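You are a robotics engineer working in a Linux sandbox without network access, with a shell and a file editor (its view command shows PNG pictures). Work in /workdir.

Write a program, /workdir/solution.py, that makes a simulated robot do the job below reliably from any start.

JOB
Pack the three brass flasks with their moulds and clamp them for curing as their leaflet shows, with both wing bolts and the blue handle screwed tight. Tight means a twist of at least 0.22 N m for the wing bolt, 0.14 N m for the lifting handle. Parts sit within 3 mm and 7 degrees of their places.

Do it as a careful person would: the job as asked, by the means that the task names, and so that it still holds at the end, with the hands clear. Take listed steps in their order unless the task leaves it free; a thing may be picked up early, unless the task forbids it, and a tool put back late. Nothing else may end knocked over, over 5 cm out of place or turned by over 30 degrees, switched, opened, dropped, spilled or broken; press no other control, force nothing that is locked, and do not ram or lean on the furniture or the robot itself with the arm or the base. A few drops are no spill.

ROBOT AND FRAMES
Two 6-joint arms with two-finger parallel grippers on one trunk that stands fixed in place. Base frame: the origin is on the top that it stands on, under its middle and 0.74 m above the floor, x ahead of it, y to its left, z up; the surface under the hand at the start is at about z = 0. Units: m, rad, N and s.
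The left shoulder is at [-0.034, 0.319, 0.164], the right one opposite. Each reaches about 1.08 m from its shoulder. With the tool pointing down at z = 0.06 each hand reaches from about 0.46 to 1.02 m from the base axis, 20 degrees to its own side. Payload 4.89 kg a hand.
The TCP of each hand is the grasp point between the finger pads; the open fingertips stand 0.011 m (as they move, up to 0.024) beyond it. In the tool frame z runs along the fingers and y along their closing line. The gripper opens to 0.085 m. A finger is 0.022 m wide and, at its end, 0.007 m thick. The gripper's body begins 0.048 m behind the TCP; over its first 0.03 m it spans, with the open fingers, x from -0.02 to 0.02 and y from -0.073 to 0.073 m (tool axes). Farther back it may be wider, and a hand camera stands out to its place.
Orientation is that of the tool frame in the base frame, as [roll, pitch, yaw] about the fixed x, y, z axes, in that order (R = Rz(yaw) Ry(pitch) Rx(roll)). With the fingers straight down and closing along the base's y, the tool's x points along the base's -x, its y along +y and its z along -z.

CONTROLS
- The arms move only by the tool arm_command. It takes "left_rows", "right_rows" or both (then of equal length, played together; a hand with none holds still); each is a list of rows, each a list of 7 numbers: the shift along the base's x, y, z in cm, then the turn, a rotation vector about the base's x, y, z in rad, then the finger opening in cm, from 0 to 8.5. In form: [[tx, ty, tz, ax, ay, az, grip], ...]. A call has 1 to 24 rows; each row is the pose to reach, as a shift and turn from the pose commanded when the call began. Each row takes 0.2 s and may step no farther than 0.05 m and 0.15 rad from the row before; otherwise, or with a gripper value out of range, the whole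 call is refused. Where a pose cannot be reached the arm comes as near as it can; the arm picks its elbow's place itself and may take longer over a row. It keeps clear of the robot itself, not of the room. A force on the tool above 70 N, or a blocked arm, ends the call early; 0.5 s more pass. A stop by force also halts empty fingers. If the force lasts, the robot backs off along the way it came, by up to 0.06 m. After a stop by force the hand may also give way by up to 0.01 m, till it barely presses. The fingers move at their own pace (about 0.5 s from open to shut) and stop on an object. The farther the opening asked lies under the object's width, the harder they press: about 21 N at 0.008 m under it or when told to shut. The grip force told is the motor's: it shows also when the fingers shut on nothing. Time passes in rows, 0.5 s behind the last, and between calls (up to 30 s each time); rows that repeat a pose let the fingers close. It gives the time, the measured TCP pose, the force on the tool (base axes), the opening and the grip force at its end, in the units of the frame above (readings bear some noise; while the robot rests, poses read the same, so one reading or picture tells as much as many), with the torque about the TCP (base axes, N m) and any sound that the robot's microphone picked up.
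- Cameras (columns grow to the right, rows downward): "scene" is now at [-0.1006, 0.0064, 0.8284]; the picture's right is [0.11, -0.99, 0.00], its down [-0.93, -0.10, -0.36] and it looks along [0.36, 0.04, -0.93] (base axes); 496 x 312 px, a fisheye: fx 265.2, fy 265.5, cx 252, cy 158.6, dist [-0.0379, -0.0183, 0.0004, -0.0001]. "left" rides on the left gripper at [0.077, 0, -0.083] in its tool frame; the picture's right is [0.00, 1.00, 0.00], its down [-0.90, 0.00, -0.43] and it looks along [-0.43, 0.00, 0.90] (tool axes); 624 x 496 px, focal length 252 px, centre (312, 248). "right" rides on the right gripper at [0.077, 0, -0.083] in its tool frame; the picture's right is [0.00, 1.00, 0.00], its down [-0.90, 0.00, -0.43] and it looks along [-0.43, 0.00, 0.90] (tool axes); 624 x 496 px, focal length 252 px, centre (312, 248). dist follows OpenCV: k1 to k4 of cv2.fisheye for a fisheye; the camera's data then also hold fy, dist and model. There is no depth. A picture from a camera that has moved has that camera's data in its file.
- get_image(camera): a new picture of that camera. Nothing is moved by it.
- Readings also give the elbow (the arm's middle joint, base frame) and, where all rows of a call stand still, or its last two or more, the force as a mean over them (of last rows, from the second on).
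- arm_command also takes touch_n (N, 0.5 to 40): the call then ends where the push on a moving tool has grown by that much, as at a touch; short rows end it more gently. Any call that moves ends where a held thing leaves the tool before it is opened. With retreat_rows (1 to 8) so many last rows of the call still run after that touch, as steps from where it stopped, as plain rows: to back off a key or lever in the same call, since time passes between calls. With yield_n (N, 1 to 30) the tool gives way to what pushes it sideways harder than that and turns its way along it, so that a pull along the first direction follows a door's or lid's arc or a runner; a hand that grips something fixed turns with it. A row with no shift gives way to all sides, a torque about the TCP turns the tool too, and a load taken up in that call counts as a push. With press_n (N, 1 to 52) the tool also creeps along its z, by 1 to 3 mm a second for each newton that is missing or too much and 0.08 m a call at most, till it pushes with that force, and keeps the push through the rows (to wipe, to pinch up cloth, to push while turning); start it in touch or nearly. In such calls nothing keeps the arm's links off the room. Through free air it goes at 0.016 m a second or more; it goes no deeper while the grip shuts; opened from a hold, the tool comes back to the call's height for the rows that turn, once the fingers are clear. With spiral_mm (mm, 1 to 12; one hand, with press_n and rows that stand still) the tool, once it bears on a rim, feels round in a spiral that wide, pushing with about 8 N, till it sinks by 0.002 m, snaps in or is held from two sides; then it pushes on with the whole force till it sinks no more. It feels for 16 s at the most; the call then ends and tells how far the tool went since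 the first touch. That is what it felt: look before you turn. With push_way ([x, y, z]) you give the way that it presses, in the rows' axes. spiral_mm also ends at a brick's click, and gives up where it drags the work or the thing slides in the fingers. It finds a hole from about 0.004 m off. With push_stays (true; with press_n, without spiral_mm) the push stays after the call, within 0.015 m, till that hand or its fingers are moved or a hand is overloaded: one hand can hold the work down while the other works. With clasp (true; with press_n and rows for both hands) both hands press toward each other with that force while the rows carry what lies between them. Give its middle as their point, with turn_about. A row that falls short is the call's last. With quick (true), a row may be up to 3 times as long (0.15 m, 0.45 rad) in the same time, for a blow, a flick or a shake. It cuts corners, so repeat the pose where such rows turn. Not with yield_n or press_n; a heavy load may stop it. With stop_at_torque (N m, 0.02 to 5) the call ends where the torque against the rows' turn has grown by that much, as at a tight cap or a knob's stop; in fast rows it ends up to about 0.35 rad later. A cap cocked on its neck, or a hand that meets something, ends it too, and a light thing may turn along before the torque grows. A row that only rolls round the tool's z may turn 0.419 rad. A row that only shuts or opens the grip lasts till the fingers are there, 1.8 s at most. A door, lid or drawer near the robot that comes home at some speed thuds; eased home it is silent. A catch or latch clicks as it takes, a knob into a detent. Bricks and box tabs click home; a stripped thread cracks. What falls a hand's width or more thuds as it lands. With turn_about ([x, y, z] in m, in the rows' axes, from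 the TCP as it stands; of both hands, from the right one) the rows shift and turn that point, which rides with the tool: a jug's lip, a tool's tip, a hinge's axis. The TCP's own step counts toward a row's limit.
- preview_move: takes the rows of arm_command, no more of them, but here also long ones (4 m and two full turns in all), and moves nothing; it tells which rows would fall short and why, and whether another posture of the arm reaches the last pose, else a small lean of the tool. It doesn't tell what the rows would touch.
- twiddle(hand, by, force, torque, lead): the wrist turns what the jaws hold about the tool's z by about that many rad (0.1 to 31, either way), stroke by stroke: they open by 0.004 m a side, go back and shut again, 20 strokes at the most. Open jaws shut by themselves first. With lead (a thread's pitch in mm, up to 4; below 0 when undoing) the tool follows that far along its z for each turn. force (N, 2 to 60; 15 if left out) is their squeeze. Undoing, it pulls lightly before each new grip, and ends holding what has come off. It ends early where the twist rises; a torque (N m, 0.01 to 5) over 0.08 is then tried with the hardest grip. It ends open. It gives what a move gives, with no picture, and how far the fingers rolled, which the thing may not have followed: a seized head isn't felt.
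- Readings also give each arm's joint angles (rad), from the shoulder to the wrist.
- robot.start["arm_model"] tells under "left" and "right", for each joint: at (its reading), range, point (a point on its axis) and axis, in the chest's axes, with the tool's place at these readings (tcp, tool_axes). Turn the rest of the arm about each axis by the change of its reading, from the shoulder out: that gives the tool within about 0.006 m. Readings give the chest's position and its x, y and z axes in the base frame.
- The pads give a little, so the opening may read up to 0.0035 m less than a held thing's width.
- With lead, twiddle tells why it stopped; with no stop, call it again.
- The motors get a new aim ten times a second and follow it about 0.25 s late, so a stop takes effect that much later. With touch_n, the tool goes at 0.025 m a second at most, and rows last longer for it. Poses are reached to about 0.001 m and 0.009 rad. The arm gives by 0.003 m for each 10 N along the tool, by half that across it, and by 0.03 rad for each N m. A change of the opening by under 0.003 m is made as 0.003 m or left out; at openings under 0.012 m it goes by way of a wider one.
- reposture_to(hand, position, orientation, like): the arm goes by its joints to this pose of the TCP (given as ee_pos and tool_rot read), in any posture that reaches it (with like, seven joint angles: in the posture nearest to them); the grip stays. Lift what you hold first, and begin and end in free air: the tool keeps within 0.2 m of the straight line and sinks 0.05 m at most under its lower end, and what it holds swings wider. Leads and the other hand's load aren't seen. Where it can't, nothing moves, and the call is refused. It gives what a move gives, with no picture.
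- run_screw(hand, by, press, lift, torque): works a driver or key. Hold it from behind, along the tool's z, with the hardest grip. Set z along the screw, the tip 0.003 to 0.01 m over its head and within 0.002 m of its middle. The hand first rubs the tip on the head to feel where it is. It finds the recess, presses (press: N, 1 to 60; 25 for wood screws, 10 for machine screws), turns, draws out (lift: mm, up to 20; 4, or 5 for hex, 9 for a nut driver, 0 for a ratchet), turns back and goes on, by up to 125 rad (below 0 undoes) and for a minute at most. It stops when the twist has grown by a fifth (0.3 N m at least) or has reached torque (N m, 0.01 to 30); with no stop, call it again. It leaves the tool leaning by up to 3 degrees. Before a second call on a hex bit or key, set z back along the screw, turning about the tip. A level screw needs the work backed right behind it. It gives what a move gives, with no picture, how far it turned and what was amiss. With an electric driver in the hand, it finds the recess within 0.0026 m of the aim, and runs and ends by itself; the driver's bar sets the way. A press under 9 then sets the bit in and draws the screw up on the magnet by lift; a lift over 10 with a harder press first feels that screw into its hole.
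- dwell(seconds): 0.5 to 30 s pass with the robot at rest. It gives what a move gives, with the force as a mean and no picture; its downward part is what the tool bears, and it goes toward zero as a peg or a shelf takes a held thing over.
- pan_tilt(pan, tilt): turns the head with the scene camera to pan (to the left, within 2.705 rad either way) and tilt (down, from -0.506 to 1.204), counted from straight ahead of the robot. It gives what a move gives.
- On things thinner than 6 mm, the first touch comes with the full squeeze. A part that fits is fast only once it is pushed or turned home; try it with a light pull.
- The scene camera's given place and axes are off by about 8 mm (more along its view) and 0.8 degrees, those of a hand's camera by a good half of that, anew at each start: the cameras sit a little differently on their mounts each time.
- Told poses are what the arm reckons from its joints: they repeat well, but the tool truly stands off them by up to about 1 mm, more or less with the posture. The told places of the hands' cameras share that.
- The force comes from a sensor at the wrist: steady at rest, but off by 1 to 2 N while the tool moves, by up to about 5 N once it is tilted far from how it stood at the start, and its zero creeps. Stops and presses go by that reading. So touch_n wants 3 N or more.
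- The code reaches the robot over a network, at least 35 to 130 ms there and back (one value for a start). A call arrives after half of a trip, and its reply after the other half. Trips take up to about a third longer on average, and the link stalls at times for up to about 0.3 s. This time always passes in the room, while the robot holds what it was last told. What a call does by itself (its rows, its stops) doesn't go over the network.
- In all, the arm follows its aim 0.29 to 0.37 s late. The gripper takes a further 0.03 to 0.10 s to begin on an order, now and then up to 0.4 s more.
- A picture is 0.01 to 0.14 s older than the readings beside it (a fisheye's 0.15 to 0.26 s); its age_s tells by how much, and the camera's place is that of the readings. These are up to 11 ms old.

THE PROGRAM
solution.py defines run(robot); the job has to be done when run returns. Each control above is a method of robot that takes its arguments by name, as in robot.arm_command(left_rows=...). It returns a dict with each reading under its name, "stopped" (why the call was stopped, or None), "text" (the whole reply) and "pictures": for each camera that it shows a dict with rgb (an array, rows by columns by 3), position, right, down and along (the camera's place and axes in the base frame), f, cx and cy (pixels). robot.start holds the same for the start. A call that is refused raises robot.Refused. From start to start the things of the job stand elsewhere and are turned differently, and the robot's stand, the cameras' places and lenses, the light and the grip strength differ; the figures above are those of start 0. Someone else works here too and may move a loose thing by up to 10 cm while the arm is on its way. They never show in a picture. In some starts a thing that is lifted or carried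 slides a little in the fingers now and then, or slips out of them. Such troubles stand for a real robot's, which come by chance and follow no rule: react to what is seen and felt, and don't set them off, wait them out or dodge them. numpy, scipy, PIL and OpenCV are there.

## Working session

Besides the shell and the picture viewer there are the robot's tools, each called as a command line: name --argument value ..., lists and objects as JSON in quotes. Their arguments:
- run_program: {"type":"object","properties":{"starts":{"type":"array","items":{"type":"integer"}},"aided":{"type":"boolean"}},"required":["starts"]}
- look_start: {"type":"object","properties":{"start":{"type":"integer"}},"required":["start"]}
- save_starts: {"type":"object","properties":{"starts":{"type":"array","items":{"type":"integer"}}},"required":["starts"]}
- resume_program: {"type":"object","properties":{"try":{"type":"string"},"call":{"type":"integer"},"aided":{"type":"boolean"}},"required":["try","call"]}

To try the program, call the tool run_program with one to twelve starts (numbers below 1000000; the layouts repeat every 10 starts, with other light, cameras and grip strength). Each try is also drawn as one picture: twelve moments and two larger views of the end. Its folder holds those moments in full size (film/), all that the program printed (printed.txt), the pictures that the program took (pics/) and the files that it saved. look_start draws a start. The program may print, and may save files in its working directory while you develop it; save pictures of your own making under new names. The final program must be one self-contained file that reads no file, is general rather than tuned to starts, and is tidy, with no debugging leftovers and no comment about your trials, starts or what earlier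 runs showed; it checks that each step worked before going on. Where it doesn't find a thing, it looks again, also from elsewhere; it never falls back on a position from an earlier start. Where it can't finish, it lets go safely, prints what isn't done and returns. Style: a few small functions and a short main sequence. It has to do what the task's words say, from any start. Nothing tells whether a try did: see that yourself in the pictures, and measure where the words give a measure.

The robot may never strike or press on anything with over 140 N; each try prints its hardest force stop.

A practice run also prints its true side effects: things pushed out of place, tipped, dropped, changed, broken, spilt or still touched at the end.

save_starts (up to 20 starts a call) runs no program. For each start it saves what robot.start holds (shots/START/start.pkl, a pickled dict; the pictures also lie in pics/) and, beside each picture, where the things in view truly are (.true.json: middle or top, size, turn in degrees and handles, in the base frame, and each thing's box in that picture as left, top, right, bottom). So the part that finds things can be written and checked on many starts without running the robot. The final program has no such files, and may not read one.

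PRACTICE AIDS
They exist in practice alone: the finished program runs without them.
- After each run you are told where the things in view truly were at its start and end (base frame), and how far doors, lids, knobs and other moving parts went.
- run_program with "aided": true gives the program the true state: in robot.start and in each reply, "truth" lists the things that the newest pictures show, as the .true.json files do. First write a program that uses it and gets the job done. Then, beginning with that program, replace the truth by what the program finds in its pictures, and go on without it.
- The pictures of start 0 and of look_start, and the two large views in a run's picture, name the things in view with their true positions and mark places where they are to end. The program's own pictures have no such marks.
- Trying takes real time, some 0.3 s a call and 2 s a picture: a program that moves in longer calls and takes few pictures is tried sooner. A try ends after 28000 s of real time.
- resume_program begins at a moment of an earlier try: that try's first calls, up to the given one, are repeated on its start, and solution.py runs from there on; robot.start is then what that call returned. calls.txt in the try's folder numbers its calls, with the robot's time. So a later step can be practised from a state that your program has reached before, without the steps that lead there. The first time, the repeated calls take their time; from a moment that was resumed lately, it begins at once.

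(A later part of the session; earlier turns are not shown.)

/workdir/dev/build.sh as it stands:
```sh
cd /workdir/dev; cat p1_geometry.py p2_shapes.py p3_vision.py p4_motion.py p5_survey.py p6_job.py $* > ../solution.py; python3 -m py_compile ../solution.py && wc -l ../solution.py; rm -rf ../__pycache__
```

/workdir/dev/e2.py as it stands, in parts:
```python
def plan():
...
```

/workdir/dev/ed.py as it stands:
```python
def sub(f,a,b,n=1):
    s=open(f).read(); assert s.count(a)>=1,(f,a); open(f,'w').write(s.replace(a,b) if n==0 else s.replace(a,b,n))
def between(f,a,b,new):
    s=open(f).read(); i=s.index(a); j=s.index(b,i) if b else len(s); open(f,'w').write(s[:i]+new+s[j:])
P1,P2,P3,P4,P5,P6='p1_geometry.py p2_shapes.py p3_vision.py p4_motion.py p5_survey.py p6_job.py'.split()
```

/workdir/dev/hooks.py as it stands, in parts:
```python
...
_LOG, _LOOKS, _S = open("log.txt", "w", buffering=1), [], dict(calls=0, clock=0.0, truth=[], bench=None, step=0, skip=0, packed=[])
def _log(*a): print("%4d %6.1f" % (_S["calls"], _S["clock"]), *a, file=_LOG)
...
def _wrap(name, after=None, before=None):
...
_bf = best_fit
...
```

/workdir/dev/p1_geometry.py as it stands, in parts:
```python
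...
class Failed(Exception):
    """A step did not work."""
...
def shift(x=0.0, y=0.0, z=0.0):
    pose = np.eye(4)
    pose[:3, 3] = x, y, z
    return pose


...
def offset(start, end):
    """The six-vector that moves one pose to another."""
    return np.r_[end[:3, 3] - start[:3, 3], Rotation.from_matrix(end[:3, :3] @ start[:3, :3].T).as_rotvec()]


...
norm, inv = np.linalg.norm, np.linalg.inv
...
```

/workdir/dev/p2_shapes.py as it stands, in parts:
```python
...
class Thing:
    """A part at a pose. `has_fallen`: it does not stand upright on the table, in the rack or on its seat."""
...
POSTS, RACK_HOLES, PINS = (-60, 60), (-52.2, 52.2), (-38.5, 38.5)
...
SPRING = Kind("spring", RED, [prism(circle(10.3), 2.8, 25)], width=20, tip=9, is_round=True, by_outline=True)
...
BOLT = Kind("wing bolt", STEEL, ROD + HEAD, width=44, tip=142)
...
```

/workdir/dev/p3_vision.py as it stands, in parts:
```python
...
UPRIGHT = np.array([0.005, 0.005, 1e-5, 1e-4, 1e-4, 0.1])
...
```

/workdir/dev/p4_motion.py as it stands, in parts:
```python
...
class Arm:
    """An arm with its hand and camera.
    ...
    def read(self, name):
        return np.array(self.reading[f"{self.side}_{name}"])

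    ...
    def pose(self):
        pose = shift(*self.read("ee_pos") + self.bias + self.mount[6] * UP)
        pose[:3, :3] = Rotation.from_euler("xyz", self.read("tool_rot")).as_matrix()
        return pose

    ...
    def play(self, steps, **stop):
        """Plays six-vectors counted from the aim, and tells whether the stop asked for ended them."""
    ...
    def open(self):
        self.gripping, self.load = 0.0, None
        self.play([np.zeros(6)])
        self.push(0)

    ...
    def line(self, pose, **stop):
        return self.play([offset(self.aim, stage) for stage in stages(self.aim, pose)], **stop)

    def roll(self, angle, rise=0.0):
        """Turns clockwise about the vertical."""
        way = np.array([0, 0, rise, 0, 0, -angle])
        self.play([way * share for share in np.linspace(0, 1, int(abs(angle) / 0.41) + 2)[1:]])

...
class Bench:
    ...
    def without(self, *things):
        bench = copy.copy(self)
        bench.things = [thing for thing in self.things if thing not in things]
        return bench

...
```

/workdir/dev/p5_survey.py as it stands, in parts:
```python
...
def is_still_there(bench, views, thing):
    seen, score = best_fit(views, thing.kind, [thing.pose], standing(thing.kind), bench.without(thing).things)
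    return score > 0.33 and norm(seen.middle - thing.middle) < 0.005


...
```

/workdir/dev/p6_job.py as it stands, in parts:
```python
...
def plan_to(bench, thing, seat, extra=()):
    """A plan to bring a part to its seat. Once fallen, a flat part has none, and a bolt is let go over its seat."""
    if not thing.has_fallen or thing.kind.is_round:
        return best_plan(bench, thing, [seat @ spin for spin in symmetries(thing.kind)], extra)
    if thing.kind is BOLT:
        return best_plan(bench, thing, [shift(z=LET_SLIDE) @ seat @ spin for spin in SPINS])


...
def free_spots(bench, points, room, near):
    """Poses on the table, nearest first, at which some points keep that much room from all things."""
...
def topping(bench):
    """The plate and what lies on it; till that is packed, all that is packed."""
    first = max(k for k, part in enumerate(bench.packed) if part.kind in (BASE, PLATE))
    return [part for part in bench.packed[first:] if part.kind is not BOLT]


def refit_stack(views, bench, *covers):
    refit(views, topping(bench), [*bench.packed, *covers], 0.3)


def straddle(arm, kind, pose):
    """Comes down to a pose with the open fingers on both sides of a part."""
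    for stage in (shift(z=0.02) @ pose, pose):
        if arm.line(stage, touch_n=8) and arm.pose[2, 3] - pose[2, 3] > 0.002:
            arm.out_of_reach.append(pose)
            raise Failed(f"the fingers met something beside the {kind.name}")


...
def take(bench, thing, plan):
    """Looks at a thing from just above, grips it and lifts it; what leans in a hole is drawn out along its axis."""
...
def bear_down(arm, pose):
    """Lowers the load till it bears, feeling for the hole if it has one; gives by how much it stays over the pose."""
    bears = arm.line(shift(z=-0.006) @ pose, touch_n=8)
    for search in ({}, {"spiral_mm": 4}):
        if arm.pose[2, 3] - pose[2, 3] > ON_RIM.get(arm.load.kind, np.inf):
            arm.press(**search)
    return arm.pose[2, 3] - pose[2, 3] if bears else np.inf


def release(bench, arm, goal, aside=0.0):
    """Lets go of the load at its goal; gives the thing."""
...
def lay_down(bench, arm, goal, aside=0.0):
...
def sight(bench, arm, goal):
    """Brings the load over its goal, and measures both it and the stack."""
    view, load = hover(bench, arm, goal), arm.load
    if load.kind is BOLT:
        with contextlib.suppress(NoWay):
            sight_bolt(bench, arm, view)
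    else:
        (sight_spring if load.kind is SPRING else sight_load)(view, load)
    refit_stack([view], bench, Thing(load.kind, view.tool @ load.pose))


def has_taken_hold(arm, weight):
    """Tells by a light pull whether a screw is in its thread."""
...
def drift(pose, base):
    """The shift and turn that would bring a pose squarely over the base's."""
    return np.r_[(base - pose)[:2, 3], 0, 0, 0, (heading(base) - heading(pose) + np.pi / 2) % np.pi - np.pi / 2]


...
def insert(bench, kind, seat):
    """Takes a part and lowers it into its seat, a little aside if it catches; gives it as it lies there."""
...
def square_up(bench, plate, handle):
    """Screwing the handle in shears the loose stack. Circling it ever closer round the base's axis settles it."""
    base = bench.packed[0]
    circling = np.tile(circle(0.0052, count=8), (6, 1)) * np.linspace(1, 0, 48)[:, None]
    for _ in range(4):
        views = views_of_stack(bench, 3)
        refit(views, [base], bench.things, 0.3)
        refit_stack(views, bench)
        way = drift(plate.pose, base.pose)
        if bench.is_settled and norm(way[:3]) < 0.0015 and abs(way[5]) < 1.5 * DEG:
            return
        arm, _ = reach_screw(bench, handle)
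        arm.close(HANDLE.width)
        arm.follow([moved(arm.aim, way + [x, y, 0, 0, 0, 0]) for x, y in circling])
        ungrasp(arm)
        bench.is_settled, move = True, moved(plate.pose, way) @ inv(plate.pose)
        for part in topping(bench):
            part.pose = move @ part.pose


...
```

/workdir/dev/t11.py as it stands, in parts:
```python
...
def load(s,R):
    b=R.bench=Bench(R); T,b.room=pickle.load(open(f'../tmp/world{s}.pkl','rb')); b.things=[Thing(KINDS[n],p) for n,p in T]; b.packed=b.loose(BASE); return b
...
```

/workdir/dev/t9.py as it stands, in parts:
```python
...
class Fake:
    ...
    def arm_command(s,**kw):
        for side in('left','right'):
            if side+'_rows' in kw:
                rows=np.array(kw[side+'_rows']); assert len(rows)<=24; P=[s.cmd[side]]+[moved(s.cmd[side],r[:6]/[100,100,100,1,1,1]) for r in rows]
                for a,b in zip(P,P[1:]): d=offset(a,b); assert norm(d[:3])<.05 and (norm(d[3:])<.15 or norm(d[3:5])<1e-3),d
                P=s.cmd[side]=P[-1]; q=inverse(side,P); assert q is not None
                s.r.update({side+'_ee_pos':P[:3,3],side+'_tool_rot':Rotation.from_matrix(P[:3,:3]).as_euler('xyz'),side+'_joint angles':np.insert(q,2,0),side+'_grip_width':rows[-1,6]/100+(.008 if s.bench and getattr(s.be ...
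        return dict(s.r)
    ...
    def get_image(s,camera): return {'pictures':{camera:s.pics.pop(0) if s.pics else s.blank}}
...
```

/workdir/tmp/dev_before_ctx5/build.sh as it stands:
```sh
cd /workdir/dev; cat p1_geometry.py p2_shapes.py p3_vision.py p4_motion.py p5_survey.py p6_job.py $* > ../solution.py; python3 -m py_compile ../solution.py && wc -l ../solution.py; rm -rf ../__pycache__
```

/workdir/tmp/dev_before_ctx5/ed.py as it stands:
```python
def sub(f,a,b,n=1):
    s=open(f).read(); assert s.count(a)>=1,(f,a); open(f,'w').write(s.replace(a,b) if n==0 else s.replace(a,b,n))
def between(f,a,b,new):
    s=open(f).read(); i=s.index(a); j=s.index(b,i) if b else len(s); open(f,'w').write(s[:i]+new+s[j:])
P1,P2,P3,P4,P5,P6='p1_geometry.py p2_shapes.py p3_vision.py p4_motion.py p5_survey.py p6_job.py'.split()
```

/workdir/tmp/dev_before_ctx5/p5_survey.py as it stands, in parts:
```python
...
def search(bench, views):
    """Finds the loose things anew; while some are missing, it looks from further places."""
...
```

```bash
cd /workdir; cp solution.py dev/old/solution_e57.py; cat > solution.py <<'E'
import numpy as np
def run(robot):
    def show(tag):
        r = robot.get_image(camera="left"); T = r["truth"]; T = T["things"] if isinstance(T, dict) else T
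        print(tag, [(t["name"], np.round(t["centre"], 4).tolist(), t.get("tilt")) for t in T if "spring" in t["name"] or "pressure" in t["name"]])
    s = robot.start; print(s["left_ee_pos"], s["left_force"], s["left_grip_width"], s.get("stopped")); show("295")
    r = robot.arm_command(left_rows=[[0, 0, 0, 0, 0, 0, 1.2]] * 2, press_n=6, push_way=[0, 0, -1]); print(r["left_ee_pos"], r["left_force"], [l for l in r["text"].splitlines() if not l.startswith(("left", "right", "truth", "chest", "head"))]); show("press")
    r = robot.arm_command(left_rows=[[0, 0, 0, 0, 0, 0, 2.9]]); print(r["left_ee_pos"], r["left_force"], [l for l in r["text"].splitlines() if not l.startswith(("left", "right", "truth", "chest", "head"))]); show("open")
E
```

```text
(no output)
```

resume_program --try "054_start88" --call 295 --aided true

```text
start 88: the program ran to its end; ended at 544 s after 5 calls; force stops 0; side effects: none; picture: runs/055_start88/film.png
truly, at the start (base frame, m): flask clamp base middle [0.312, -0.159, 0.031], turned -91.0 degrees; lower flask half middle [0.142, -0.046, 0.015], turned -100.0 degrees; bridge mould middle [0.419, 0.046, 0.013], turned -84.0 degrees; upper flask half middle [0.191, -0.273, 0.009], turned -60.0 degrees; flask lid middle [0.266, -0.429, 0.006], turned -92.0 degrees; lower flask half middle [0.22, -0.022, 0.015], turned -99.0 degrees; bridge mould middle [0.41, 0.134, 0.013], turned -77.0 degrees; upper flask half middle [0.325, -0.297, 0.009], turned -86.0 degrees; flask lid middle [0.405, -0.405, 0.006], turned -98.0 degrees; lower flask half middle [0.396, -0.05, 0.015], turned -89.0 degrees; bridge mould middle [0.22, 0.085, 0.013], turned -68.0 degrees; upper flask half middle [0.472, -0.063, 0.009],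 turned -87.0 degrees; flask lid middle [0.48, -0.214, 0.006], turned -82.0 degrees; pressure plate middle [0.4, -0.188, 0.01], turned -96.0 degrees; clamp spring middle [0.501, 0.013, 0.013], turned -79.0 degrees; clamp spring middle [0.488, 0.099, 0.013], turned -100.0 degrees
truly, at the end (base frame, m): flask clamp base middle [0.312, -0.159, 0.031], turned -91.0 degrees; lower flask half middle [0.312, -0.159, 0.026], turned -91.0 degrees; upper flask half middle [0.312, -0.159, 0.039], turned -91.0 degrees; flask lid middle [0.313, -0.161, 0.137], turned -91.0 degrees; lower flask half middle [0.312, -0.16, 0.069], turned -91.0 degrees; upper flask half middle [0.312, -0.16, 0.082], turned -91.0 degrees; flask lid middle [0.312, -0.159, 0.051], turned -91.0 degrees; lower flask half middle [0.313, -0.16, 0.112], turned -91.0 degrees; upper flask half middle [0.313, -0.16, 0.125], turned -91.0 degrees; flask lid middle [0.312, -0.16, 0.094], turned -91.0 degrees; pressure plate middle [0.312, -0.161, 0.151], turned -90.0 degrees; clamp spring middle [0.492, 0.043, 0.01], turned -151.0 degrees; clamp spring middle [0.311, -0.22, 0.168], turned -106.0 degrees; wing bolt middle [0.495, -0.318, 0.081], turned -10.0 degrees; wing bolt middle [0.476, -0.42, 0.081], turned -10.0 degrees; lifting handle middle [0.488, -0.368, 0.056], turned -100.0 degrees
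[0.3111, -0.2204, 0.1929] [0.6, 0.4, -0.1] 0.0205 stopped in row 2 (left hand): the force on the tool changed by as much as was asked; the commanded pose now lies on the row's line, as far along as the tool got
295 [('pressure plate', [0.312, -0.161, 0.151], 0), ('clamp spring', [0.36, -0.057, 0.028], 31), ('clamp spring', [0.311, -0.22, 0.173], 2)]
[0.3111, -0.2202, 0.1883] [0.7, 0.6, 0.0] ['clock: 542.7']
press [('pressure plate', [0.312, -0.161, 0.151], 0), ('clamp spring', [0.492, 0.044, 0.01], 90), ('clamp spring', [0.311, -0.22, 0.169], 2)]
[0.3111, -0.2203, 0.188] [0.8, 1.0, 0.7] ['clock: 544.0']
open [('pressure plate', [0.312, -0.161, 0.151], 0), ('clamp spring', [0.492, 0.043, 0.01], 90), ('clamp spring', [0.311, -0.22, 0.168], 0)]
```

```bash
cd /workdir; cat > solution.py <<'E'
import numpy as np
def run(robot):
    def show(tag):
        r = robot.get_image(camera="left"); T = r["truth"]; T = T["things"] if isinstance(T, dict) else T
        print(tag, [(t["name"][-6:], np.round(t["centre"], 4).tolist(), t.get("tilt")) for t in T if "spring" in t["name"] or "pressure" in t["name"]])
    s = robot.start; print(s["left_ee_pos"], s["left_force"])
    dz = (0.1945 - s["left_ee_pos"][2]) * 100
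    r = robot.arm_command(left_rows=[[0, 0, dz * k / 6, 0, 0, 0, 1.2] for k in range(1, 7)])
    for k in range(8):
        r = robot.arm_command(left_rows=[[0, 0, -0.12, 0, 0, 0, 1.2]] * 3); show("%.4f F %s" % (r["left_ee_pos"][2], r["left_force"]))
E
```

```text
(no output)
```

resume_program --try "054_start88" --call 294 --aided true

```text
start 88: the program ran to its end; ended at 553 s after 17 calls; force stops 0; side effects: fk spring1 is still touched; picture: runs/056_start88/film.png
truly, at the start (base frame, m): flask clamp base middle [0.312, -0.159, 0.031], turned -91.0 degrees; lower flask half middle [0.142, -0.046, 0.015], turned -100.0 degrees; bridge mould middle [0.419, 0.046, 0.013], turned -84.0 degrees; upper flask half middle [0.191, -0.273, 0.009], turned -60.0 degrees; flask lid middle [0.266, -0.429, 0.006], turned -92.0 degrees; lower flask half middle [0.22, -0.022, 0.015], turned -99.0 degrees; bridge mould middle [0.41, 0.134, 0.013], turned -77.0 degrees; upper flask half middle [0.325, -0.297, 0.009], turned -86.0 degrees; flask lid middle [0.405, -0.405, 0.006], turned -98.0 degrees; lower flask half middle [0.396, -0.05, 0.015], turned -89.0 degrees; bridge mould middle [0.22, 0.085, 0.013], turned -68.0 degrees; upper flask half middle [0.472, -0.063, 0.009], turned -87.0 degrees; flask lid middle [0.48, -0.214, 0.006], turned -82.0 degrees; pressure plate middle [0.4, -0.188, 0.01], turned -96.0 degrees; clamp spring middle [0.501, 0.013, 0.013], turned -79.0 degrees; clamp spring middle [0.488, 0.099, 0.013], turned -100.0 degrees
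truly, at the end (base frame, m): flask clamp base middle [0.312, -0.159, 0.031], turned -91.0 degrees; lower flask half middle [0.312, -0.159, 0.026], turned -91.0 degrees; upper flask half middle [0.312, -0.159, 0.039], turned -91.0 degrees; flask lid middle [0.313, -0.161, 0.137], turned -91.0 degrees; lower flask half middle [0.312, -0.16, 0.069], turned -91.0 degrees; upper flask half middle [0.312, -0.16, 0.082], turned -91.0 degrees; flask lid middle [0.312, -0.159, 0.051], turned -91.0 degrees; lower flask half middle [0.313, -0.16, 0.112], turned -90.0 degrees; upper flask half middle [0.313, -0.161, 0.125], turned -91.0 degrees; flask lid middle [0.312, -0.16, 0.094], turned -91.0 degrees; pressure plate middle [0.312, -0.161, 0.151], turned -91.0 degrees; clamp spring middle [0.312, -0.1, 0.168], turned -79.0 degrees; clamp spring middle [0.311, -0.219, 0.169], turned -116.0 degrees; wing bolt middle [0.495, -0.318, 0.081], turned -10.0 degrees; wing bolt middle [0.476, -0.42, 0.081], turned -10.0 degrees; lifting handle middle [0.488, -0.368, 0.056], turned -100.0 degrees
[0.3108, -0.2199, 0.2345] [0.5, 0.4, 0.4]
0.1939 F [0.6, 0.5, 1.9] [(' plate', [0.312, -0.161, 0.151], 0), ('spring', [0.312, -0.1, 0.168], 0), ('spring', [0.311, -0.22, 0.174], 0)]
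0.1939 F [0.4, 1.0, 2.7] [(' plate', [0.312, -0.161, 0.151], 0), ('spring', [0.312, -0.1, 0.168], 0), ('spring', [0.311, -0.22, 0.174], 0)]
0.1939 F [0.4, 2.0, 7.4] [(' plate', [0.312, -0.161, 0.151], 0), ('spring', [0.312, -0.1, 0.168], 0), ('spring', [0.311, -0.22, 0.174], 0)]
0.1938 F [0.1, 1.9, 9.2] [(' plate', [0.312, -0.161, 0.151], 0), ('spring', [0.312, -0.1, 0.168], 0), ('spring', [0.311, -0.22, 0.174], 0)]
0.1937 F [-0.2, 2.0, 10.9] [(' plate', [0.312, -0.161, 0.151], 0), ('spring', [0.312, -0.1, 0.169], 0), ('spring', [0.311, -0.22, 0.174], 0)]
0.1933 F [-0.2, 1.6, 12.4] [(' plate', [0.312, -0.161, 0.152], 1), ('spring', [0.312, -0.101, 0.17], 1), ('spring', [0.311, -0.221, 0.173], 0)]
0.1878 F [0.9, 0.0, 6.0] [(' plate', [0.312, -0.161, 0.151], 0), ('spring', [0.312, -0.1, 0.168], 0), ('spring', [0.311, -0.219, 0.169], 5)]
0.1878 F [0.5, 0.5, 8.6] [(' plate', [0.312, -0.161, 0.151], 0), ('spring', [0.312, -0.1, 0.168], 0), ('spring', [0.311, -0.219, 0.169], 5)]
```

```bash
cd /workdir; cp dev/old/solution_e57.py solution.py; python3 - <<'E'
import glob,re,collections
C=collections.Counter(); L=[]
for f in sorted(glob.glob('runs/0[3-5]*/log.txt')):
    kind=None
    for l in open(f):
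        m=re.search(r'take (\w+ ?\w*?) (left|right)',l)
        if m: kind=m.group(1)
        if ' set_down ' in l and kind in('spring','wing bolt'):
            ok='True' in l; C[kind,ok]+=1
            if not ok and f>'runs/040': L.append((f[5:17],kind,l.strip()[:120]))
print(C); print(*L,sep='\n')
E
grep -h "wing bolt" runs/05[01]*/log.txt | head -5; grep -h -A6 "sight_bolt" runs/051*/log.txt | head -24 | cut -c1-170
```

```text
Counter({('wing bolt', True): 136, ('spring', True): 121, ('wing bolt', False): 10, ('spring', False): 8})
('040_start14/', 'wing bolt', '864 1982.0 set_down left False miss [ -1.4   0.5 102.8  -0.2  -0.   -0.1] F [-0.8  0.5  1.5]')
('040_start14/', 'wing bolt', '869 1988.0 set_down left False miss [ -1.6   0.5 103.   -0.2  -0.   -0.1] F [-0.6  0.4  1.1]')
('040_start14/', 'wing bolt', '874 1993.9 set_down left False miss [ -1.5   2.9 102.8   0.1   0.    0.2] F [-0.9  0.2  1.2]')
('040_start14/', 'wing bolt', '879 1999.9 set_down left False miss [ -2.7   1.4 102.9   0.2  -0.1   0.2] F [-1.   0.2  1. ]')
('040_start14/', 'wing bolt', '884 2005.9 set_down left False miss [ -1.4  -1.1 102.9  -0.3   0.   -0.3] F [-0.8  0.8  1.2]')
('040_start14/', 'wing bolt', '889 2011.9 set_down left False miss [  0.4   1.1 102.6  -0.   -0.    0.1] F [-0.6  0.4  1.2]')
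('050_start64/', 'wing bolt', '413  734.5 set_down left False miss [ 0.6 -1.4  3.4 -0.2 -0.2 -0.3] F [ 0.2 -0.1 -0.7]')
('050_start75/', 'spring', '530 1134.6 set_down left False miss [ 0.4 -0.2  5.6 -0.2 -0.4 -0.5] F [1.  1.4 6.6]')
('052_start80/', 'wing bolt', '598 1254.3 set_down left False miss [ 0.1  2.1 59.4 -0.1 -0.2 -0.1] F [-0.4 -0.2  0.6]')
 364  631.0 == wing bolt
 366  635.0 refit 0.5 wing bolt+0 s 0.68 moved [ 0.5 -0.7  0. ] 
 370  641.7 take wing bolt left cost 4.2 tilt 8 aside 0 w 0.0435 g 31.6
 389  681.3 refit 0.4 wing bolt+0 s 0.60 moved [0.1 2.1 2.1] 
 389  681.3 insert wing bolt on seat [   0.3    5.3 -177.8] on base [   1.2   65.3 -177.8]
 446  819.3 sight_bolt left s 0.49 change [-1.   0.5  0.   0.2  0.4 -0. ] other right 
 446  819.3 refit 0.3 pressure plate+3 s 0.53 moved [-0. -0.  0.] 
 448  825.0 set_down left True miss [-1.7  0.4  0.1  0.1 -0.  -0.2] F [-1.   1.2  0.6]
 450  827.7 insert  wing bolt  FAILED the wing bolt had to be let slide down
 450  827.7 == recover
 475  871.5 refit 0.3 pressure plate+3 s 0.65 moved [ 0.4 -0.2 -0.3] 
 484  912.7 examine wing bolt 4 views 0.00 at [ 534.2 -134.7    7.6] tilt 88 
--
 531 1039.3 sight_bolt left s 0.73 change [-2.3 -1.9  0.  -1.   0.8 -0. ] other right 
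 531 1039.3 refit 0.3 pressure plate+3 s 0.83 moved [-0.  -0.1 -0. ] 
 535 1048.3 set_down left True miss [-0.1  0.2  1.2 -0.1  0.1  0.2] F [0.9 0.1 0.8]
 538 1050.8 refit 0.3 pressure plate+3 s 0.71 moved [-0.5 -0.3  1.2] 
 538 1050.8 refit 0.4 wing bolt+0 s 0.78 moved [0.1 0.7 1.1] 
 538 1050.8 insert wing bolt on seat [   0.4    1.8 -178.9] on base [  18.4   59.1 -178.9]
 538 1050.8 == wing bolt
--
 592 1206.4 sight_bolt left s 0.31 change [ 0.1 -0.6 -3.7 -0.4 -0.4  0. ] other right 
 592 1206.4 refit 0.3 pressure plate+3 s 0.74 moved [-0. -0.  0.] 
 594 1211.9 set_down left True miss [-1.8  1.2  0.5  0.1 -0.  -0.1] F [-1.2  1.1  0.1]
 596 1214.6 insert  wing bolt  FAILED the wing bolt had to be let slide down
 596 1214.6 == recover
 617 1253.5 refit 0.3 pressure plate+3 s 0.65 moved [ 0.4 -0.5  0.1] 
 625 1293.4 examine wing bolt 4 views 0.00 at [530.7 -36.5   7.3] tilt 90 
--
```

```bash
cd /workdir/dev; cat > e58.py <<'E'
from ed import *
sub(P4,'''    def roll(self, angle, rise=0.0):''','''    def creep(self, pose):
        """Goes to a near pose so slowly that a touch stops the hand before it presses hard; tells whether one did."""
        return self.play(np.linspace(0, offset(self.aim, pose), 25)[1:], touch_n=5)

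    def roll(self, angle, rise=0.0):''')
sub(P6,'''    """Lowers the load till it bears, feeling for the hole if it has one; gives by how much it stays over the pose."""
    bears = arm.line(shift(z=-0.006) @ pose, touch_n=8)
''','''    """Lowers the load till it bears, feeling for the hole if it has one; gives by how much it stays over the pose.

    A spring creeps the last stretch, since a hard touch on a collar tips the loose plate.
    """
    if arm.load.kind is SPRING:
        bears = arm.line(shift(z=0.01) @ pose, touch_n=8) or arm.creep(shift(z=-0.006) @ pose)
    else:
        bears = arm.line(shift(z=-0.006) @ pose, touch_n=8)
''')
sub(P6,'''def straddle(arm, kind, pose):''','''def check_springs(views, bench, place):
    """Makes sure that the springs round a place are still on their collars."""
    for part in topping(bench):
        if part.kind is SPRING and norm((part.place - place)[:2]) < 0.09 and not is_still_there(bench, views, part):
            bench.unsure.add(part)
            raise Failed("a spring has left its collar")


def straddle(arm, kind, pose):''')
sub(P6,'''    refit_stack([view], bench, Thing(load.kind, view.tool @ load.pose))
''','''    refit_stack([view], bench, Thing(load.kind, view.tool @ load.pose))
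    if load.kind is BOLT:
        check_springs([view], bench, goal[:3, 3])
''')
sub(P6,'''        refit_stack(views, bench)
        way = drift(plate.pose, base.pose)''','''        refit_stack(views, bench)
        check_springs(views, bench, plate.place)
        way = drift(plate.pose, base.pose)''')
E
python3 e58.py; cat >> hooks.py <<'E'
def _cs(r, _, views, b, place):
    return " ".join("%.2f/%.1fmm" % (lambda s, q: (q, norm(s.middle - t.middle) * 1000))(*_bf(views, SPRING, [t.pose], UPRIGHT, b.without(t).things)) for t in topping(b) if t.kind is SPRING and norm((t.place - place)[:2]) < 0.09)
_wrap("check_springs", _cs)
_press = Arm.press
def _pr(a, **k):
    z = a.pose[2, 3]; _press(a, **k); _log("   press", k, "sank %.1f" % ((z - a.pose[2, 3]) * 1000), a.read("force"))
Arm.press = _pr
E
cat > steal.py <<'E'
def _steal(b):
    bolts = [t for t in b.packed if t.kind is BOLT]
    s = max((t for t in b.packed if t.kind is SPRING), key=lambda t: sum(norm(t.place - x.place) for x in bolts)); old, k = s.pose, b.packed.index(s)
    b.packed.remove(s)
    for spot in free_spots(b, SPRING.points, 0.06, b.packed[0].place + [.1, .1, 0]):
        if plan := plan_to(b, s, spot):
            take(b, s, plan); lay_down(b, plan.arm, plan.goal); break
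    s.pose = old; b.packed.insert(k, s); b.unsure.clear(); _log("STOLEN")
_inst, _sq = install, square_up
def _when(b): return _S.setdefault("when", WHEN)
def square_up(b, *a):
    if _when(b) == 0: _S["when"] = -1; _steal(b)
    return _sq(b, *a)
def install(b, kind, *a):
    if kind is BOLT and _when(b) == 1 + sum(t.kind is BOLT for t in b.packed) and a[-1] == POSTS[_when(b) - 1]: _S["when"] = -1; _steal(b)
    return _inst(b, kind, *a)
E
sed 's/WHEN/int(abs(b.left.mount[0]) * 1e7) % 3/' steal.py > _steal.py; bash build.sh hooks.py _steal.py
```

```text
2080 ../solution.py
```

run_program --starts '[88,82,83,84,89,95]'

```text
start 88: the program ran to its end; ended at 1227 s after 708 calls; force stops 0; side effects: none; picture: runs/057_start88/film.png
truly, at the start (base frame, m): flask clamp base middle [0.312, -0.159, 0.031], turned -91.0 degrees; lower flask half middle [0.142, -0.046, 0.015], turned -100.0 degrees; bridge mould middle [0.419, 0.046, 0.013], turned -84.0 degrees; upper flask half middle [0.191, -0.273, 0.009], turned -60.0 degrees; flask lid middle [0.266, -0.429, 0.006], turned -92.0 degrees; lower flask half middle [0.22, -0.022, 0.015], turned -99.0 degrees; bridge mould middle [0.41, 0.134, 0.013], turned -77.0 degrees; upper flask half middle [0.325, -0.297, 0.009], turned -86.0 degrees; flask lid middle [0.405, -0.405, 0.006], turned -98.0 degrees; lower flask half middle [0.396, -0.05, 0.015], turned -89.0 degrees; bridge mould middle [0.22, 0.085, 0.013], turned -68.0 degrees; upper flask half middle [0.472, -0.063, 0.009], turned -87.0 degrees; flask lid middle [0.48, -0.214, 0.006], turned -82.0 degrees; pressure plate middle [0.4, -0.188, 0.01], turned -96.0 degrees; clamp spring middle [0.501, 0.013, 0.013], turned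 -79.0 degrees; clamp spring middle [0.488, 0.099, 0.013], turned -100.0 degrees
truly, at the end (base frame, m): flask clamp base middle [0.312, -0.159, 0.031], turned -91.0 degrees; lower flask half middle [0.312, -0.159, 0.026], turned -91.0 degrees; upper flask half middle [0.312, -0.159, 0.039], turned -91.0 degrees; flask lid middle [0.312, -0.16, 0.137], turned -89.0 degrees; lower flask half middle [0.313, -0.16, 0.069], turned -91.0 degrees; upper flask half middle [0.313, -0.16, 0.082], turned -91.0 degrees; flask lid middle [0.312, -0.159, 0.051], turned -91.0 degrees; lower flask half middle [0.312, -0.16, 0.112], turned -90.0 degrees; upper flask half middle [0.312, -0.16, 0.125], turned -90.0 degrees; flask lid middle [0.313, -0.16, 0.094], turned -91.0 degrees; pressure plate middle [0.312, -0.16, 0.151], turned -91.0 degrees; clamp spring middle [0.311, -0.219, 0.168], turned -55.0 degrees; clamp spring middle [0.313, -0.1, 0.168], turned -99.0 degrees; wing bolt middle [0.313, -0.099, 0.128], turned -63.0 degrees; wing bolt middle [0.311, -0.219, 0.128], turned -81.0 degrees; lifting handle middle [0.312, -0.16, 0.177], turned -98.0 degrees
Looking again: a spring has left its collar.
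Done.

start 82: the program ran to its end; ended at 1210 s after 706 calls; force stops 0; side effects: none; picture: runs/057_start82/film.png
truly, at the start (base frame, m): flask clamp base middle [0.254, -0.151, 0.031], turned -108.0 degrees; lower flask half middle [0.24, 0.003, 0.015], turned -110.0 degrees; bridge mould middle [0.344, 0.12, 0.013], turned -96.0 degrees; upper flask half middle [0.251, -0.294, 0.009], turned -88.0 degrees; flask lid middle [0.141, -0.298, 0.006], turned -113.0 degrees; lower flask half middle [0.343, 0.007, 0.015], turned -92.0 degrees; bridge mould middle [0.408, 0.122, 0.013], turned -74.0 degrees; upper flask half middle [0.331, -0.321, 0.009], turned -102.0 degrees; flask lid middle [0.227, -0.454, 0.006], turned -119.0 degrees; lower flask half middle [0.408, -0.005, 0.015], turned -89.0 degrees; bridge mould middle [0.147, 0.037, 0.013], turned -100.0 degrees; upper flask half middle [0.477, -0.086, 0.009], turned -91.0 degrees; flask lid middle [0.472, -0.234, 0.006], turned -92.0 degrees; pressure plate middle [0.41, -0.198, 0.01], turned -89.0 degrees; clamp spring middle [0.413, -0.088, 0.013], turned -83.0 degrees; clamp spring middle [0.483, 0.072, 0.013], turned -71.0 degrees
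truly, at the end (base frame, m): flask clamp base middle [0.254, -0.151, 0.031], turned -108.0 degrees; lower flask half middle [0.255, -0.15, 0.112], turned -107.0 degrees; upper flask half middle [0.255, -0.15, 0.039], turned -109.0 degrees; flask lid middle [0.256, -0.151, 0.094], turned -106.0 degrees; lower flask half middle [0.255, -0.152, 0.069], turned -109.0 degrees; upper flask half middle [0.255, -0.15, 0.125], turned -106.0 degrees; flask lid middle [0.255, -0.151, 0.051], turned -109.0 degrees; lower flask half middle [0.255, -0.151, 0.026], turned -108.0 degrees; upper flask half middle [0.256, -0.151, 0.082], turned -109.0 degrees; flask lid middle [0.255, -0.151, 0.137], turned -106.0 degrees; pressure plate middle [0.254, -0.151, 0.151], turned -108.0 degrees; clamp spring middle [0.236, -0.209, 0.168], turned -73.0 degrees; clamp spring middle [0.273, -0.094, 0.168], turned -60.0 degrees; wing bolt middle [0.272, -0.093, 0.128], turned -88.0 degrees; wing bolt middle [0.236, -0.208, 0.128], turned -85.0 degrees; lifting handle middle [0.254, -0.151, 0.177], turned -98.0 degrees
Looking again: the left hand does not hold its part.
Looking again: the spring is not where it should be.
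Done.

start 83: the program ran to its end; ended at 1502 s after 827 calls; force stops 0; side effects: none; picture: runs/057_start83/film.png
truly, at the start (base frame, m): flask clamp base middle [0.286, -0.16, 0.031], turned -92.0 degrees; lower flask half middle [0.192, -0.033, 0.015], turned -111.0 degrees; bridge mould middle [0.341, 0.121, 0.013], turned -77.0 degrees; upper flask half middle [0.129, -0.171, 0.009], turned -87.0 degrees; flask lid middle [0.229, -0.435, 0.006], turned -83.0 degrees; lower flask half middle [0.276, -0.011, 0.015], turned -83.0 degrees; bridge mould middle [0.409, 0.107, 0.013], turned -101.0 degrees; upper flask half middle [0.367, -0.319, 0.009], turned -57.0 degrees; flask lid middle [0.33, -0.446, 0.006], turned -75.0 degrees; lower flask half middle [0.389, 0.003, 0.015], turned -93.0 degrees; bridge mould middle [0.237, 0.145, 0.013], turned -74.0 degrees; upper flask half middle [0.487, -0.098, 0.009], turned -90.0 degrees; flask lid middle [0.486, -0.222, 0.006], turned -91.0 degrees; pressure plate middle [0.409, -0.17, 0.01], turned -87.0 degrees; clamp spring middle [0.454, -0.014, 0.013], turned -90.0 degrees; clamp spring middle [0.453, 0.031, 0.013], turned -82.0 degrees
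truly, at the end (base frame, m): flask clamp base middle [0.286, -0.16, 0.031], turned -92.0 degrees; lower flask half middle [0.286, -0.161, 0.069], turned -92.0 degrees; upper flask half middle [0.286, -0.162, 0.082], turned -93.0 degrees; flask lid middle [0.287, -0.161, 0.094], turned -92.0 degrees; lower flask half middle [0.286, -0.16, 0.026], turned -92.0 degrees; upper flask half middle [0.286, -0.161, 0.039], turned -92.0 degrees; flask lid middle [0.286, -0.16, 0.051], turned -92.0 degrees; lower flask half middle [0.287, -0.16, 0.112], turned -92.0 degrees; upper flask half middle [0.286, -0.16, 0.125], turned -91.0 degrees; flask lid middle [0.286, -0.16, 0.137], turned -91.0 degrees; pressure plate middle [0.286, -0.16, 0.151], turned -92.0 degrees; clamp spring middle [0.288, -0.1, 0.168], turned -90.0 degrees; clamp spring middle [0.284, -0.22, 0.168], turned -69.0 degrees; wing bolt middle [0.289, -0.1, 0.128], turned -71.0 degrees; wing bolt middle [0.284, -0.22, 0.128], turned -74.0 degrees; lifting handle middle [0.286, -0.16, 0.177], turned -97.0 degrees
Looking again: the arm fell short.
Looking again: the lid had to be slid out of a cramped place.
Looking again: the lid is not where it should be.
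Looking again: the left hand does not hold its part.
Looking again: a spring has left its collar.
Done.

start 84: the program ran to its end; ended at 1334 s after 749 calls; force stops 0; side effects: none; picture: runs/057_start84/film.png
truly, at the start (base frame, m): flask clamp base middle [0.258, -0.157, 0.031], turned -91.0 degrees; lower flask half middle [0.161, -0.101, 0.015], turned -90.0 degrees; bridge mould middle [0.439, 0.028, 0.013], turned -80.0 degrees; upper flask half middle [0.185, -0.312, 0.009], turned -84.0 degrees; flask lid middle [0.261, -0.456, 0.006], turned -97.0 degrees; lower flask half middle [0.253, 0.006, 0.015], turned -88.0 degrees; bridge mould middle [0.409, 0.109, 0.013], turned -89.0 degrees; upper flask half middle [0.334, -0.312, 0.009], turned -91.0 degrees; flask lid middle [0.345, -0.451, 0.006], turned -92.0 degrees; lower flask half middle [0.365, 0.004, 0.015], turned -99.0 degrees; bridge mould middle [0.168, 0.08, 0.013], turned -96.0 degrees; upper flask half middle [0.46, -0.119, 0.009], turned -88.0 degrees; flask lid middle [0.483, -0.229, 0.006], turned -90.0 degrees; pressure plate middle [0.384, -0.153, 0.01], turned -96.0 degrees; clamp spring middle [0.446, -0.035, 0.013], turned -92.0 degrees; clamp spring middle [0.462, 0.133, 0.013], turned -78.0 degrees
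truly, at the end (base frame, m): flask clamp base middle [0.258, -0.157, 0.031], turned -91.0 degrees; lower flask half middle [0.258, -0.158, 0.112], turned -90.0 degrees; upper flask half middle [0.259, -0.158, 0.039], turned -91.0 degrees; flask lid middle [0.259, -0.157, 0.051], turned -91.0 degrees; lower flask half middle [0.258, -0.158, 0.026], turned -91.0 degrees; upper flask half middle [0.258, -0.158, 0.125], turned -90.0 degrees; flask lid middle [0.258, -0.158, 0.094], turned -91.0 degrees; lower flask half middle [0.259, -0.158, 0.069], turned -91.0 degrees; upper flask half middle [0.258, -0.158, 0.082], turned -91.0 degrees; flask lid middle [0.258, -0.158, 0.137], turned -90.0 degrees; pressure plate middle [0.257, -0.158, 0.151], turned -91.0 degrees; clamp spring middle [0.256, -0.218, 0.168], turned -113.0 degrees; clamp spring middle [0.258, -0.098, 0.168], turned -56.0 degrees; wing bolt middle [0.259, -0.097, 0.128], turned -51.0 degrees; wing bolt middle [0.257, -0.217, 0.128], turned -49.0 degrees; lifting handle middle [0.257, -0.158, 0.177], turned -52.0 degrees
Looking again: the left hand does not hold its part.
Looking again: a spring has left its collar.
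Done.

start 89: the program ran to its end; ended at 1417 s after 762 calls; force stops 0; side effects: none; picture: runs/057_start89/film.png
truly, at the start (base frame, m): flask clamp base middle [0.263, -0.154, 0.031], turned -100.0 degrees; lower flask half middle [0.142, -0.019, 0.015], turned -98.0 degrees; bridge mould middle [0.311, 0.116, 0.013], turned -80.0 degrees; upper flask half middle [0.198, -0.314, 0.009], turned -103.0 degrees; flask lid middle [0.216, -0.447, 0.006], turned -114.0 degrees; lower flask half middle [0.278, 0.0, 0.015], turned -77.0 degrees; bridge mould middle [0.42, 0.116, 0.013], turned -102.0 degrees; upper flask half middle [0.309, -0.311, 0.009], turned -91.0 degrees; flask lid middle [0.313, -0.44, 0.006], turned -99.0 degrees; lower flask half middle [0.383, 0.0, 0.015], turned -78.0 degrees; bridge mould middle [0.184, 0.111, 0.013], turned -57.0 degrees; upper flask half middle [0.471, -0.157, 0.009], turned -96.0 degrees; flask lid middle [0.491, -0.278, 0.006], turned -87.0 degrees; pressure plate middle [0.4, -0.143, 0.01], turned -84.0 degrees; clamp spring middle [0.511, -0.065, 0.013], turned -83.0 degrees; clamp spring middle [0.453, -0.031, 0.013], turned -62.0 degrees
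truly, at the end (base frame, m): flask clamp base middle [0.263, -0.154, 0.031], turned -99.0 degrees; lower flask half middle [0.263, -0.154, 0.026], turned -100.0 degrees; upper flask half middle [0.262, -0.154, 0.039], turned -100.0 degrees; flask lid middle [0.263, -0.154, 0.051], turned -100.0 degrees; lower flask half middle [0.263, -0.154, 0.069], turned -100.0 degrees; upper flask half middle [0.263, -0.154, 0.082], turned -100.0 degrees; flask lid middle [0.263, -0.155, 0.094], turned -100.0 degrees; lower flask half middle [0.263, -0.154, 0.112], turned -99.0 degrees; upper flask half middle [0.263, -0.154, 0.125], turned -99.0 degrees; flask lid middle [0.263, -0.154, 0.137], turned -98.0 degrees; pressure plate middle [0.263, -0.154, 0.151], turned -100.0 degrees; clamp spring middle [0.252, -0.212, 0.168], turned -90.0 degrees; clamp spring middle [0.273, -0.095, 0.168], turned -79.0 degrees; wing bolt middle [0.272, -0.095, 0.128], turned -69.0 degrees; wing bolt middle [0.253, -0.213, 0.128], turned -76.0 degrees; lifting handle middle [0.263, -0.154, 0.177], turned -65.0 degrees
Looking again: the left hand does not hold its part.
Looking again: a spring has left its collar.
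Done.

start 95: the program ran to its end; ended at 1390 s after 768 calls; force stops 0; side effects: none; picture: runs/057_start95/film.png
truly, at the start (base frame, m): flask clamp base middle [0.265, -0.161, 0.031], turned -86.0 degrees; lower flask half middle [0.207, -0.016, 0.015], turned -77.0 degrees; bridge mould middle [0.313, 0.092, 0.013], turned -88.0 degrees; upper flask half middle [0.23, -0.306, 0.009], turned -92.0 degrees; flask lid middle [0.136, -0.303, 0.006], turned -98.0 degrees; lower flask half middle [0.32, -0.007, 0.015], turned -90.0 degrees; bridge mould middle [0.388, 0.135, 0.013], turned -91.0 degrees; upper flask half middle [0.319, -0.31, 0.009], turned -104.0 degrees; flask lid middle [0.295, -0.427, 0.006], turned -57.0 degrees; lower flask half middle [0.393, 0.005, 0.015], turned -99.0 degrees; bridge mould middle [0.127, -0.008, 0.013], turned -118.0 degrees; upper flask half middle [0.466, -0.072, 0.009], turned -86.0 degrees; flask lid middle [0.457, -0.212, 0.006], turned -98.0 degrees; pressure plate middle [0.361, -0.15, 0.01], turned -74.0 degrees; clamp spring middle [0.472, 0.028, 0.013], turned -88.0 degrees; clamp spring middle [0.467, 0.128, 0.013], turned -101.0 degrees
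truly, at the end (base frame, m): flask clamp base middle [0.265, -0.161, 0.031], turned -86.0 degrees; lower flask half middle [0.264, -0.161, 0.069], turned -87.0 degrees; upper flask half middle [0.264, -0.161, 0.082], turned -87.0 degrees; flask lid middle [0.264, -0.16, 0.051], turned -86.0 degrees; lower flask half middle [0.264, -0.161, 0.112], turned -86.0 degrees; upper flask half middle [0.265, -0.161, 0.039], turned -87.0 degrees; flask lid middle [0.264, -0.161, 0.137], turned -86.0 degrees; lower flask half middle [0.265, -0.161, 0.026], turned -87.0 degrees; upper flask half middle [0.264, -0.161, 0.125], turned -86.0 degrees; flask lid middle [0.265, -0.161, 0.094], turned -87.0 degrees; pressure plate middle [0.264, -0.161, 0.151], turned -87.0 degrees; clamp spring middle [0.268, -0.221, 0.168], turned -79.0 degrees; clamp spring middle [0.261, -0.101, 0.168], turned -92.0 degrees; wing bolt middle [0.261, -0.101, 0.128], turned -66.0 degrees; wing bolt middle [0.268, -0.22, 0.128], turned -81.0 degrees; lifting handle middle [0.264, -0.161, 0.177], turned -48.0 degrees
Looking again: the pink mould is not where it should be.
Looking again: a spring has left its collar.
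Done.
```

```bash
cd /workdir; for r in runs/057_*; do echo "#### $r"; grep -nE "check_springs|STOLEN|press \{|sight_spring|put_back|lay_down|find_again spring|refit.*spring.*FAILED|FAILED the spring" $r/log.txt | cut -c1-170; done; md5sum solution.py
```

```text
#### runs/057_start82
135: 272  522.6 sight_spring spring s 0.60/0.59 slid [ 0.2  0.  -0.   0.   0. ] 
144: 286  546.7 sight_spring spring s 0.60/0.60 slid [ 0.1 -0.1  0.  -0.  -0. ] 
170: 380  688.3 refit    0.5 FAILED the spring is not where it should be
171: 380  688.3 take  spring  FAILED the spring is not where it should be
175: 412  753.9 find_again spring from [ 237.5 -207.1  155.2] to [ 236.5 -206.6  155.2] tilt 0 fallen False 
181: 418  768.0 check_springs 0.76/0.3mm 0.80/0.7mm
185: 435  802.1 check_springs 0.80/0.3mm 0.81/0.4mm
193: 451  837.3 check_springs 0.74/0.4mm
204: 474  885.2 check_springs 0.80/0.6mm
#### runs/057_start83
160: 364  753.3 sight_spring spring s 0.69/0.60 slid [ 0.5  0.2 -0.   0.   0. ] 
169: 378  775.8 sight_spring spring s 0.59/0.62 slid [ 0.2  0.2  0.   0.  -0. ] 
171: 382  782.8    press {} sank 0.0 [-0.7  0.8  5.4]
173: 383  786.2    press {'spiral_mm': 4} sank 6.1 [-1.1  0.2  2.1]
200: 484  941.6 lay_down left at [387.1 -60.1   0. ] tilt 0
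201: 484  941.6 STOLEN
205: 491  953.4 check_springs    FAILED a spring has left its collar
210: 526 1024.2 find_again spring from [ 285.  -221.1  155.2] to [387.  -60.5  -0. ] tilt 0 fallen False 
215: 536 1044.2 sight_spring spring s 0.64/0.64 slid [-0.2  0.4 -5.7  0.   0. ] 
225: 548 1066.5 check_springs 0.79/1.0mm 0.85/1.3mm
229: 565 1101.1 check_springs 0.84/0.8mm 0.82/1.3mm
237: 580 1137.2 check_springs 0.83/1.0mm
248: 603 1183.3 check_springs 0.85/0.7mm
#### runs/057_start84
135: 276  535.0 sight_spring spring s 0.70/0.71 slid [-0.2 -0.1 -0.  -0.   0. ] 
137: 280  542.6    press {} sank 0.1 [-0.5  1.1  8.2]
139: 281  547.4    press {'spiral_mm': 4} sank 7.2 [ 0.6 -0.1  0.3]
147: 295  578.2 sight_spring spring s 0.48/0.50 slid [-0.9  0.2 -0.  -0.   0. ] 
149: 299  585.6    press {} sank 0.1 [-0.5  1.2  7.5]
151: 300  587.8    press {'spiral_mm': 4} sank 6.2 [ 0.5 -1.4  0.6]
161: 317  618.3    press {} sank 0.1 [-0.5  0.7  8.6]
179: 403  749.8 lay_down left at [358.  -56.5   0. ] tilt 0
180: 403  749.8 STOLEN
184: 410  763.9 check_springs    FAILED a spring has left its collar
189: 443  833.5 find_again spring from [ 256.5 -215.7  155.2] to [357.9 -56.   -0. ] tilt 0 fallen False 
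194: 453  853.0 sight_spring spring s 0.83/0.81 slid [ 0.6 -0.1 -0.  -0.   0. ] 
196: 457  860.6    press {} sank 0.1 [-0.6  1.5  8.2]
198: 458  863.7    press {'spiral_mm': 4} sank 5.9 [ 0.5 -0.3  0.7]
207: 469  881.6 check_springs 0.87/0.8mm 0.82/1.4mm
211: 487  918.4 check_springs 0.85/0.7mm 0.85/1.1mm
219: 503  955.6 check_springs 0.85/0.8mm
230: 526 1004.8 check_springs 0.89/0.9mm
#### runs/057_start88
124: 235  445.7 sight_spring spring s 0.73/0.74 slid [-0.5  0.1  0.   0.  -0. ] 
133: 250  471.9 sight_spring spring s 0.88/0.89 slid [ 0.1 -0.   0.  -0.  -0. ] 
135: 254  479.4    press {} sank 0.0 [0.1 1.5 5.6]
137: 255  482.5    press {'spiral_mm': 4} sank 6.1 [0.1 0.5 1. ]
164: 358  642.0 lay_down left at [412.6 -58.7   0. ] tilt 0
165: 358  642.0 STOLEN
169: 366  655.4 check_springs    FAILED a spring has left its collar
174: 399  721.3 find_again spring from [ 311.2 -219.3  155.2] to [412.7 -59.3   0. ] tilt 0 fallen False 
179: 408  739.4 sight_spring spring s 0.84/0.79 slid [ 0.5  0.  -0.   0.   0. ] 
181: 412  746.9    press {} sank 0.1 [0.  1.  4.4]
183: 413  749.8    press {'spiral_mm': 4} sank 5.8 [ 0.9 -0.3  1.3]
192: 422  764.2 check_springs 0.93/0.4mm 0.88/1.3mm
196: 439  799.3 check_springs 0.94/0.4mm 0.87/1.0mm
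204: 454  835.4 check_springs 0.88/0.5mm
215: 477  883.3 check_springs 0.90/0.6mm
#### runs/057_start89
134: 273  539.0 sight_spring spring s 0.69/0.68 slid [-0.4 -0.1 -0.   0.   0. ] 
136: 277  546.6    press {} sank 0.0 [0.5 1.6 6.2]
138: 278  549.7    press {'spiral_mm': 4} sank 6.2 [0.4 0.4 2. ]
146: 289  566.1 sight_spring spring s 0.69/0.68 slid [-0.2 -0.1  0.   0.  -0. ] 
148: 293  573.6    press {} sank 0.0 [0.1 1.3 5.4]
150: 294  576.6    press {'spiral_mm': 4} sank 6.2 [0.  0.1 2.4]
178: 389  724.1 check_springs 0.91/0.8mm 0.87/0.5mm
182: 406  759.8 check_springs 0.90/0.8mm 0.88/0.5mm
186: 419  785.3 lay_down left at [383.  -53.4   0. ] tilt 0
187: 419  785.3 STOLEN
194: 435  821.5 check_springs 0.88/0.4mm
205: 458  870.6 check_springs    FAILED a spring has left its collar
208: 462  880.7 lay_down left 0 at [ 412.1 -472.3    4.3] tilt 2
209: 462  880.7 put_back left 
212: 496  954.6 find_again spring from [ 253.8 -213.1  155.2] to [382.9 -54.   -0. ] tilt 0 fallen False 
219: 514 1032.5 sight_spring spring s 0.62/0.66 slid [-0.4 -0.1 -0.  -0.   0. ] 
221: 518 1040.1    press {} sank 0.0 [-0.3  1.6  5.1]
223: 519 1043.1    press {'spiral_mm': 4} sank 6.1 [0.3 0.4 0.9]
235: 537 1080.3 check_springs 0.94/0.9mm
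#### runs/057_start95
133: 270  511.2 sight_spring spring s 0.68/0.67 slid [ 0.1  0.2 -0.   0.   0. ] 
142: 284  536.1 sight_spring spring s 0.70/0.86 slid [-1.5  0.  -0.   0.   0. ] 
144: 288  543.2    press {} sank 0.0 [-0.6  1.6  7.2]
146: 289  546.0    press {'spiral_mm': 4} sank 5.9 [-0.4  0.1  0.8]
174: 385  685.5 check_springs 0.87/0.7mm 0.88/0.4mm
178: 402  719.5 check_springs 0.88/1.0mm 0.88/0.4mm
182: 414  743.6 lay_down left at [365.1 -61.2   0. ] tilt 0
183: 414  743.6 STOLEN
190: 432  782.6 check_springs 0.82/0.5mm
201: 454  828.5 check_springs    FAILED a spring has left its collar
204: 458  838.0 lay_down left 0 at [ 480.8 -405.7    4. ] tilt 1
205: 458  838.0 put_back left 
208: 493  911.5 find_again spring from [ 268.8 -221.6  155.2] to [364.5 -61.8  -0. ] tilt 0 fallen False 
216: 520 1025.6 sight_spring spring s 0.87/0.86 slid [-0.   0.1 -0.   0.   0. ] 
229: 542 1070.4 check_springs 0.90/0.2mm
20cfe4c88ea3460e508ab612df95fcd2  solution.py
```

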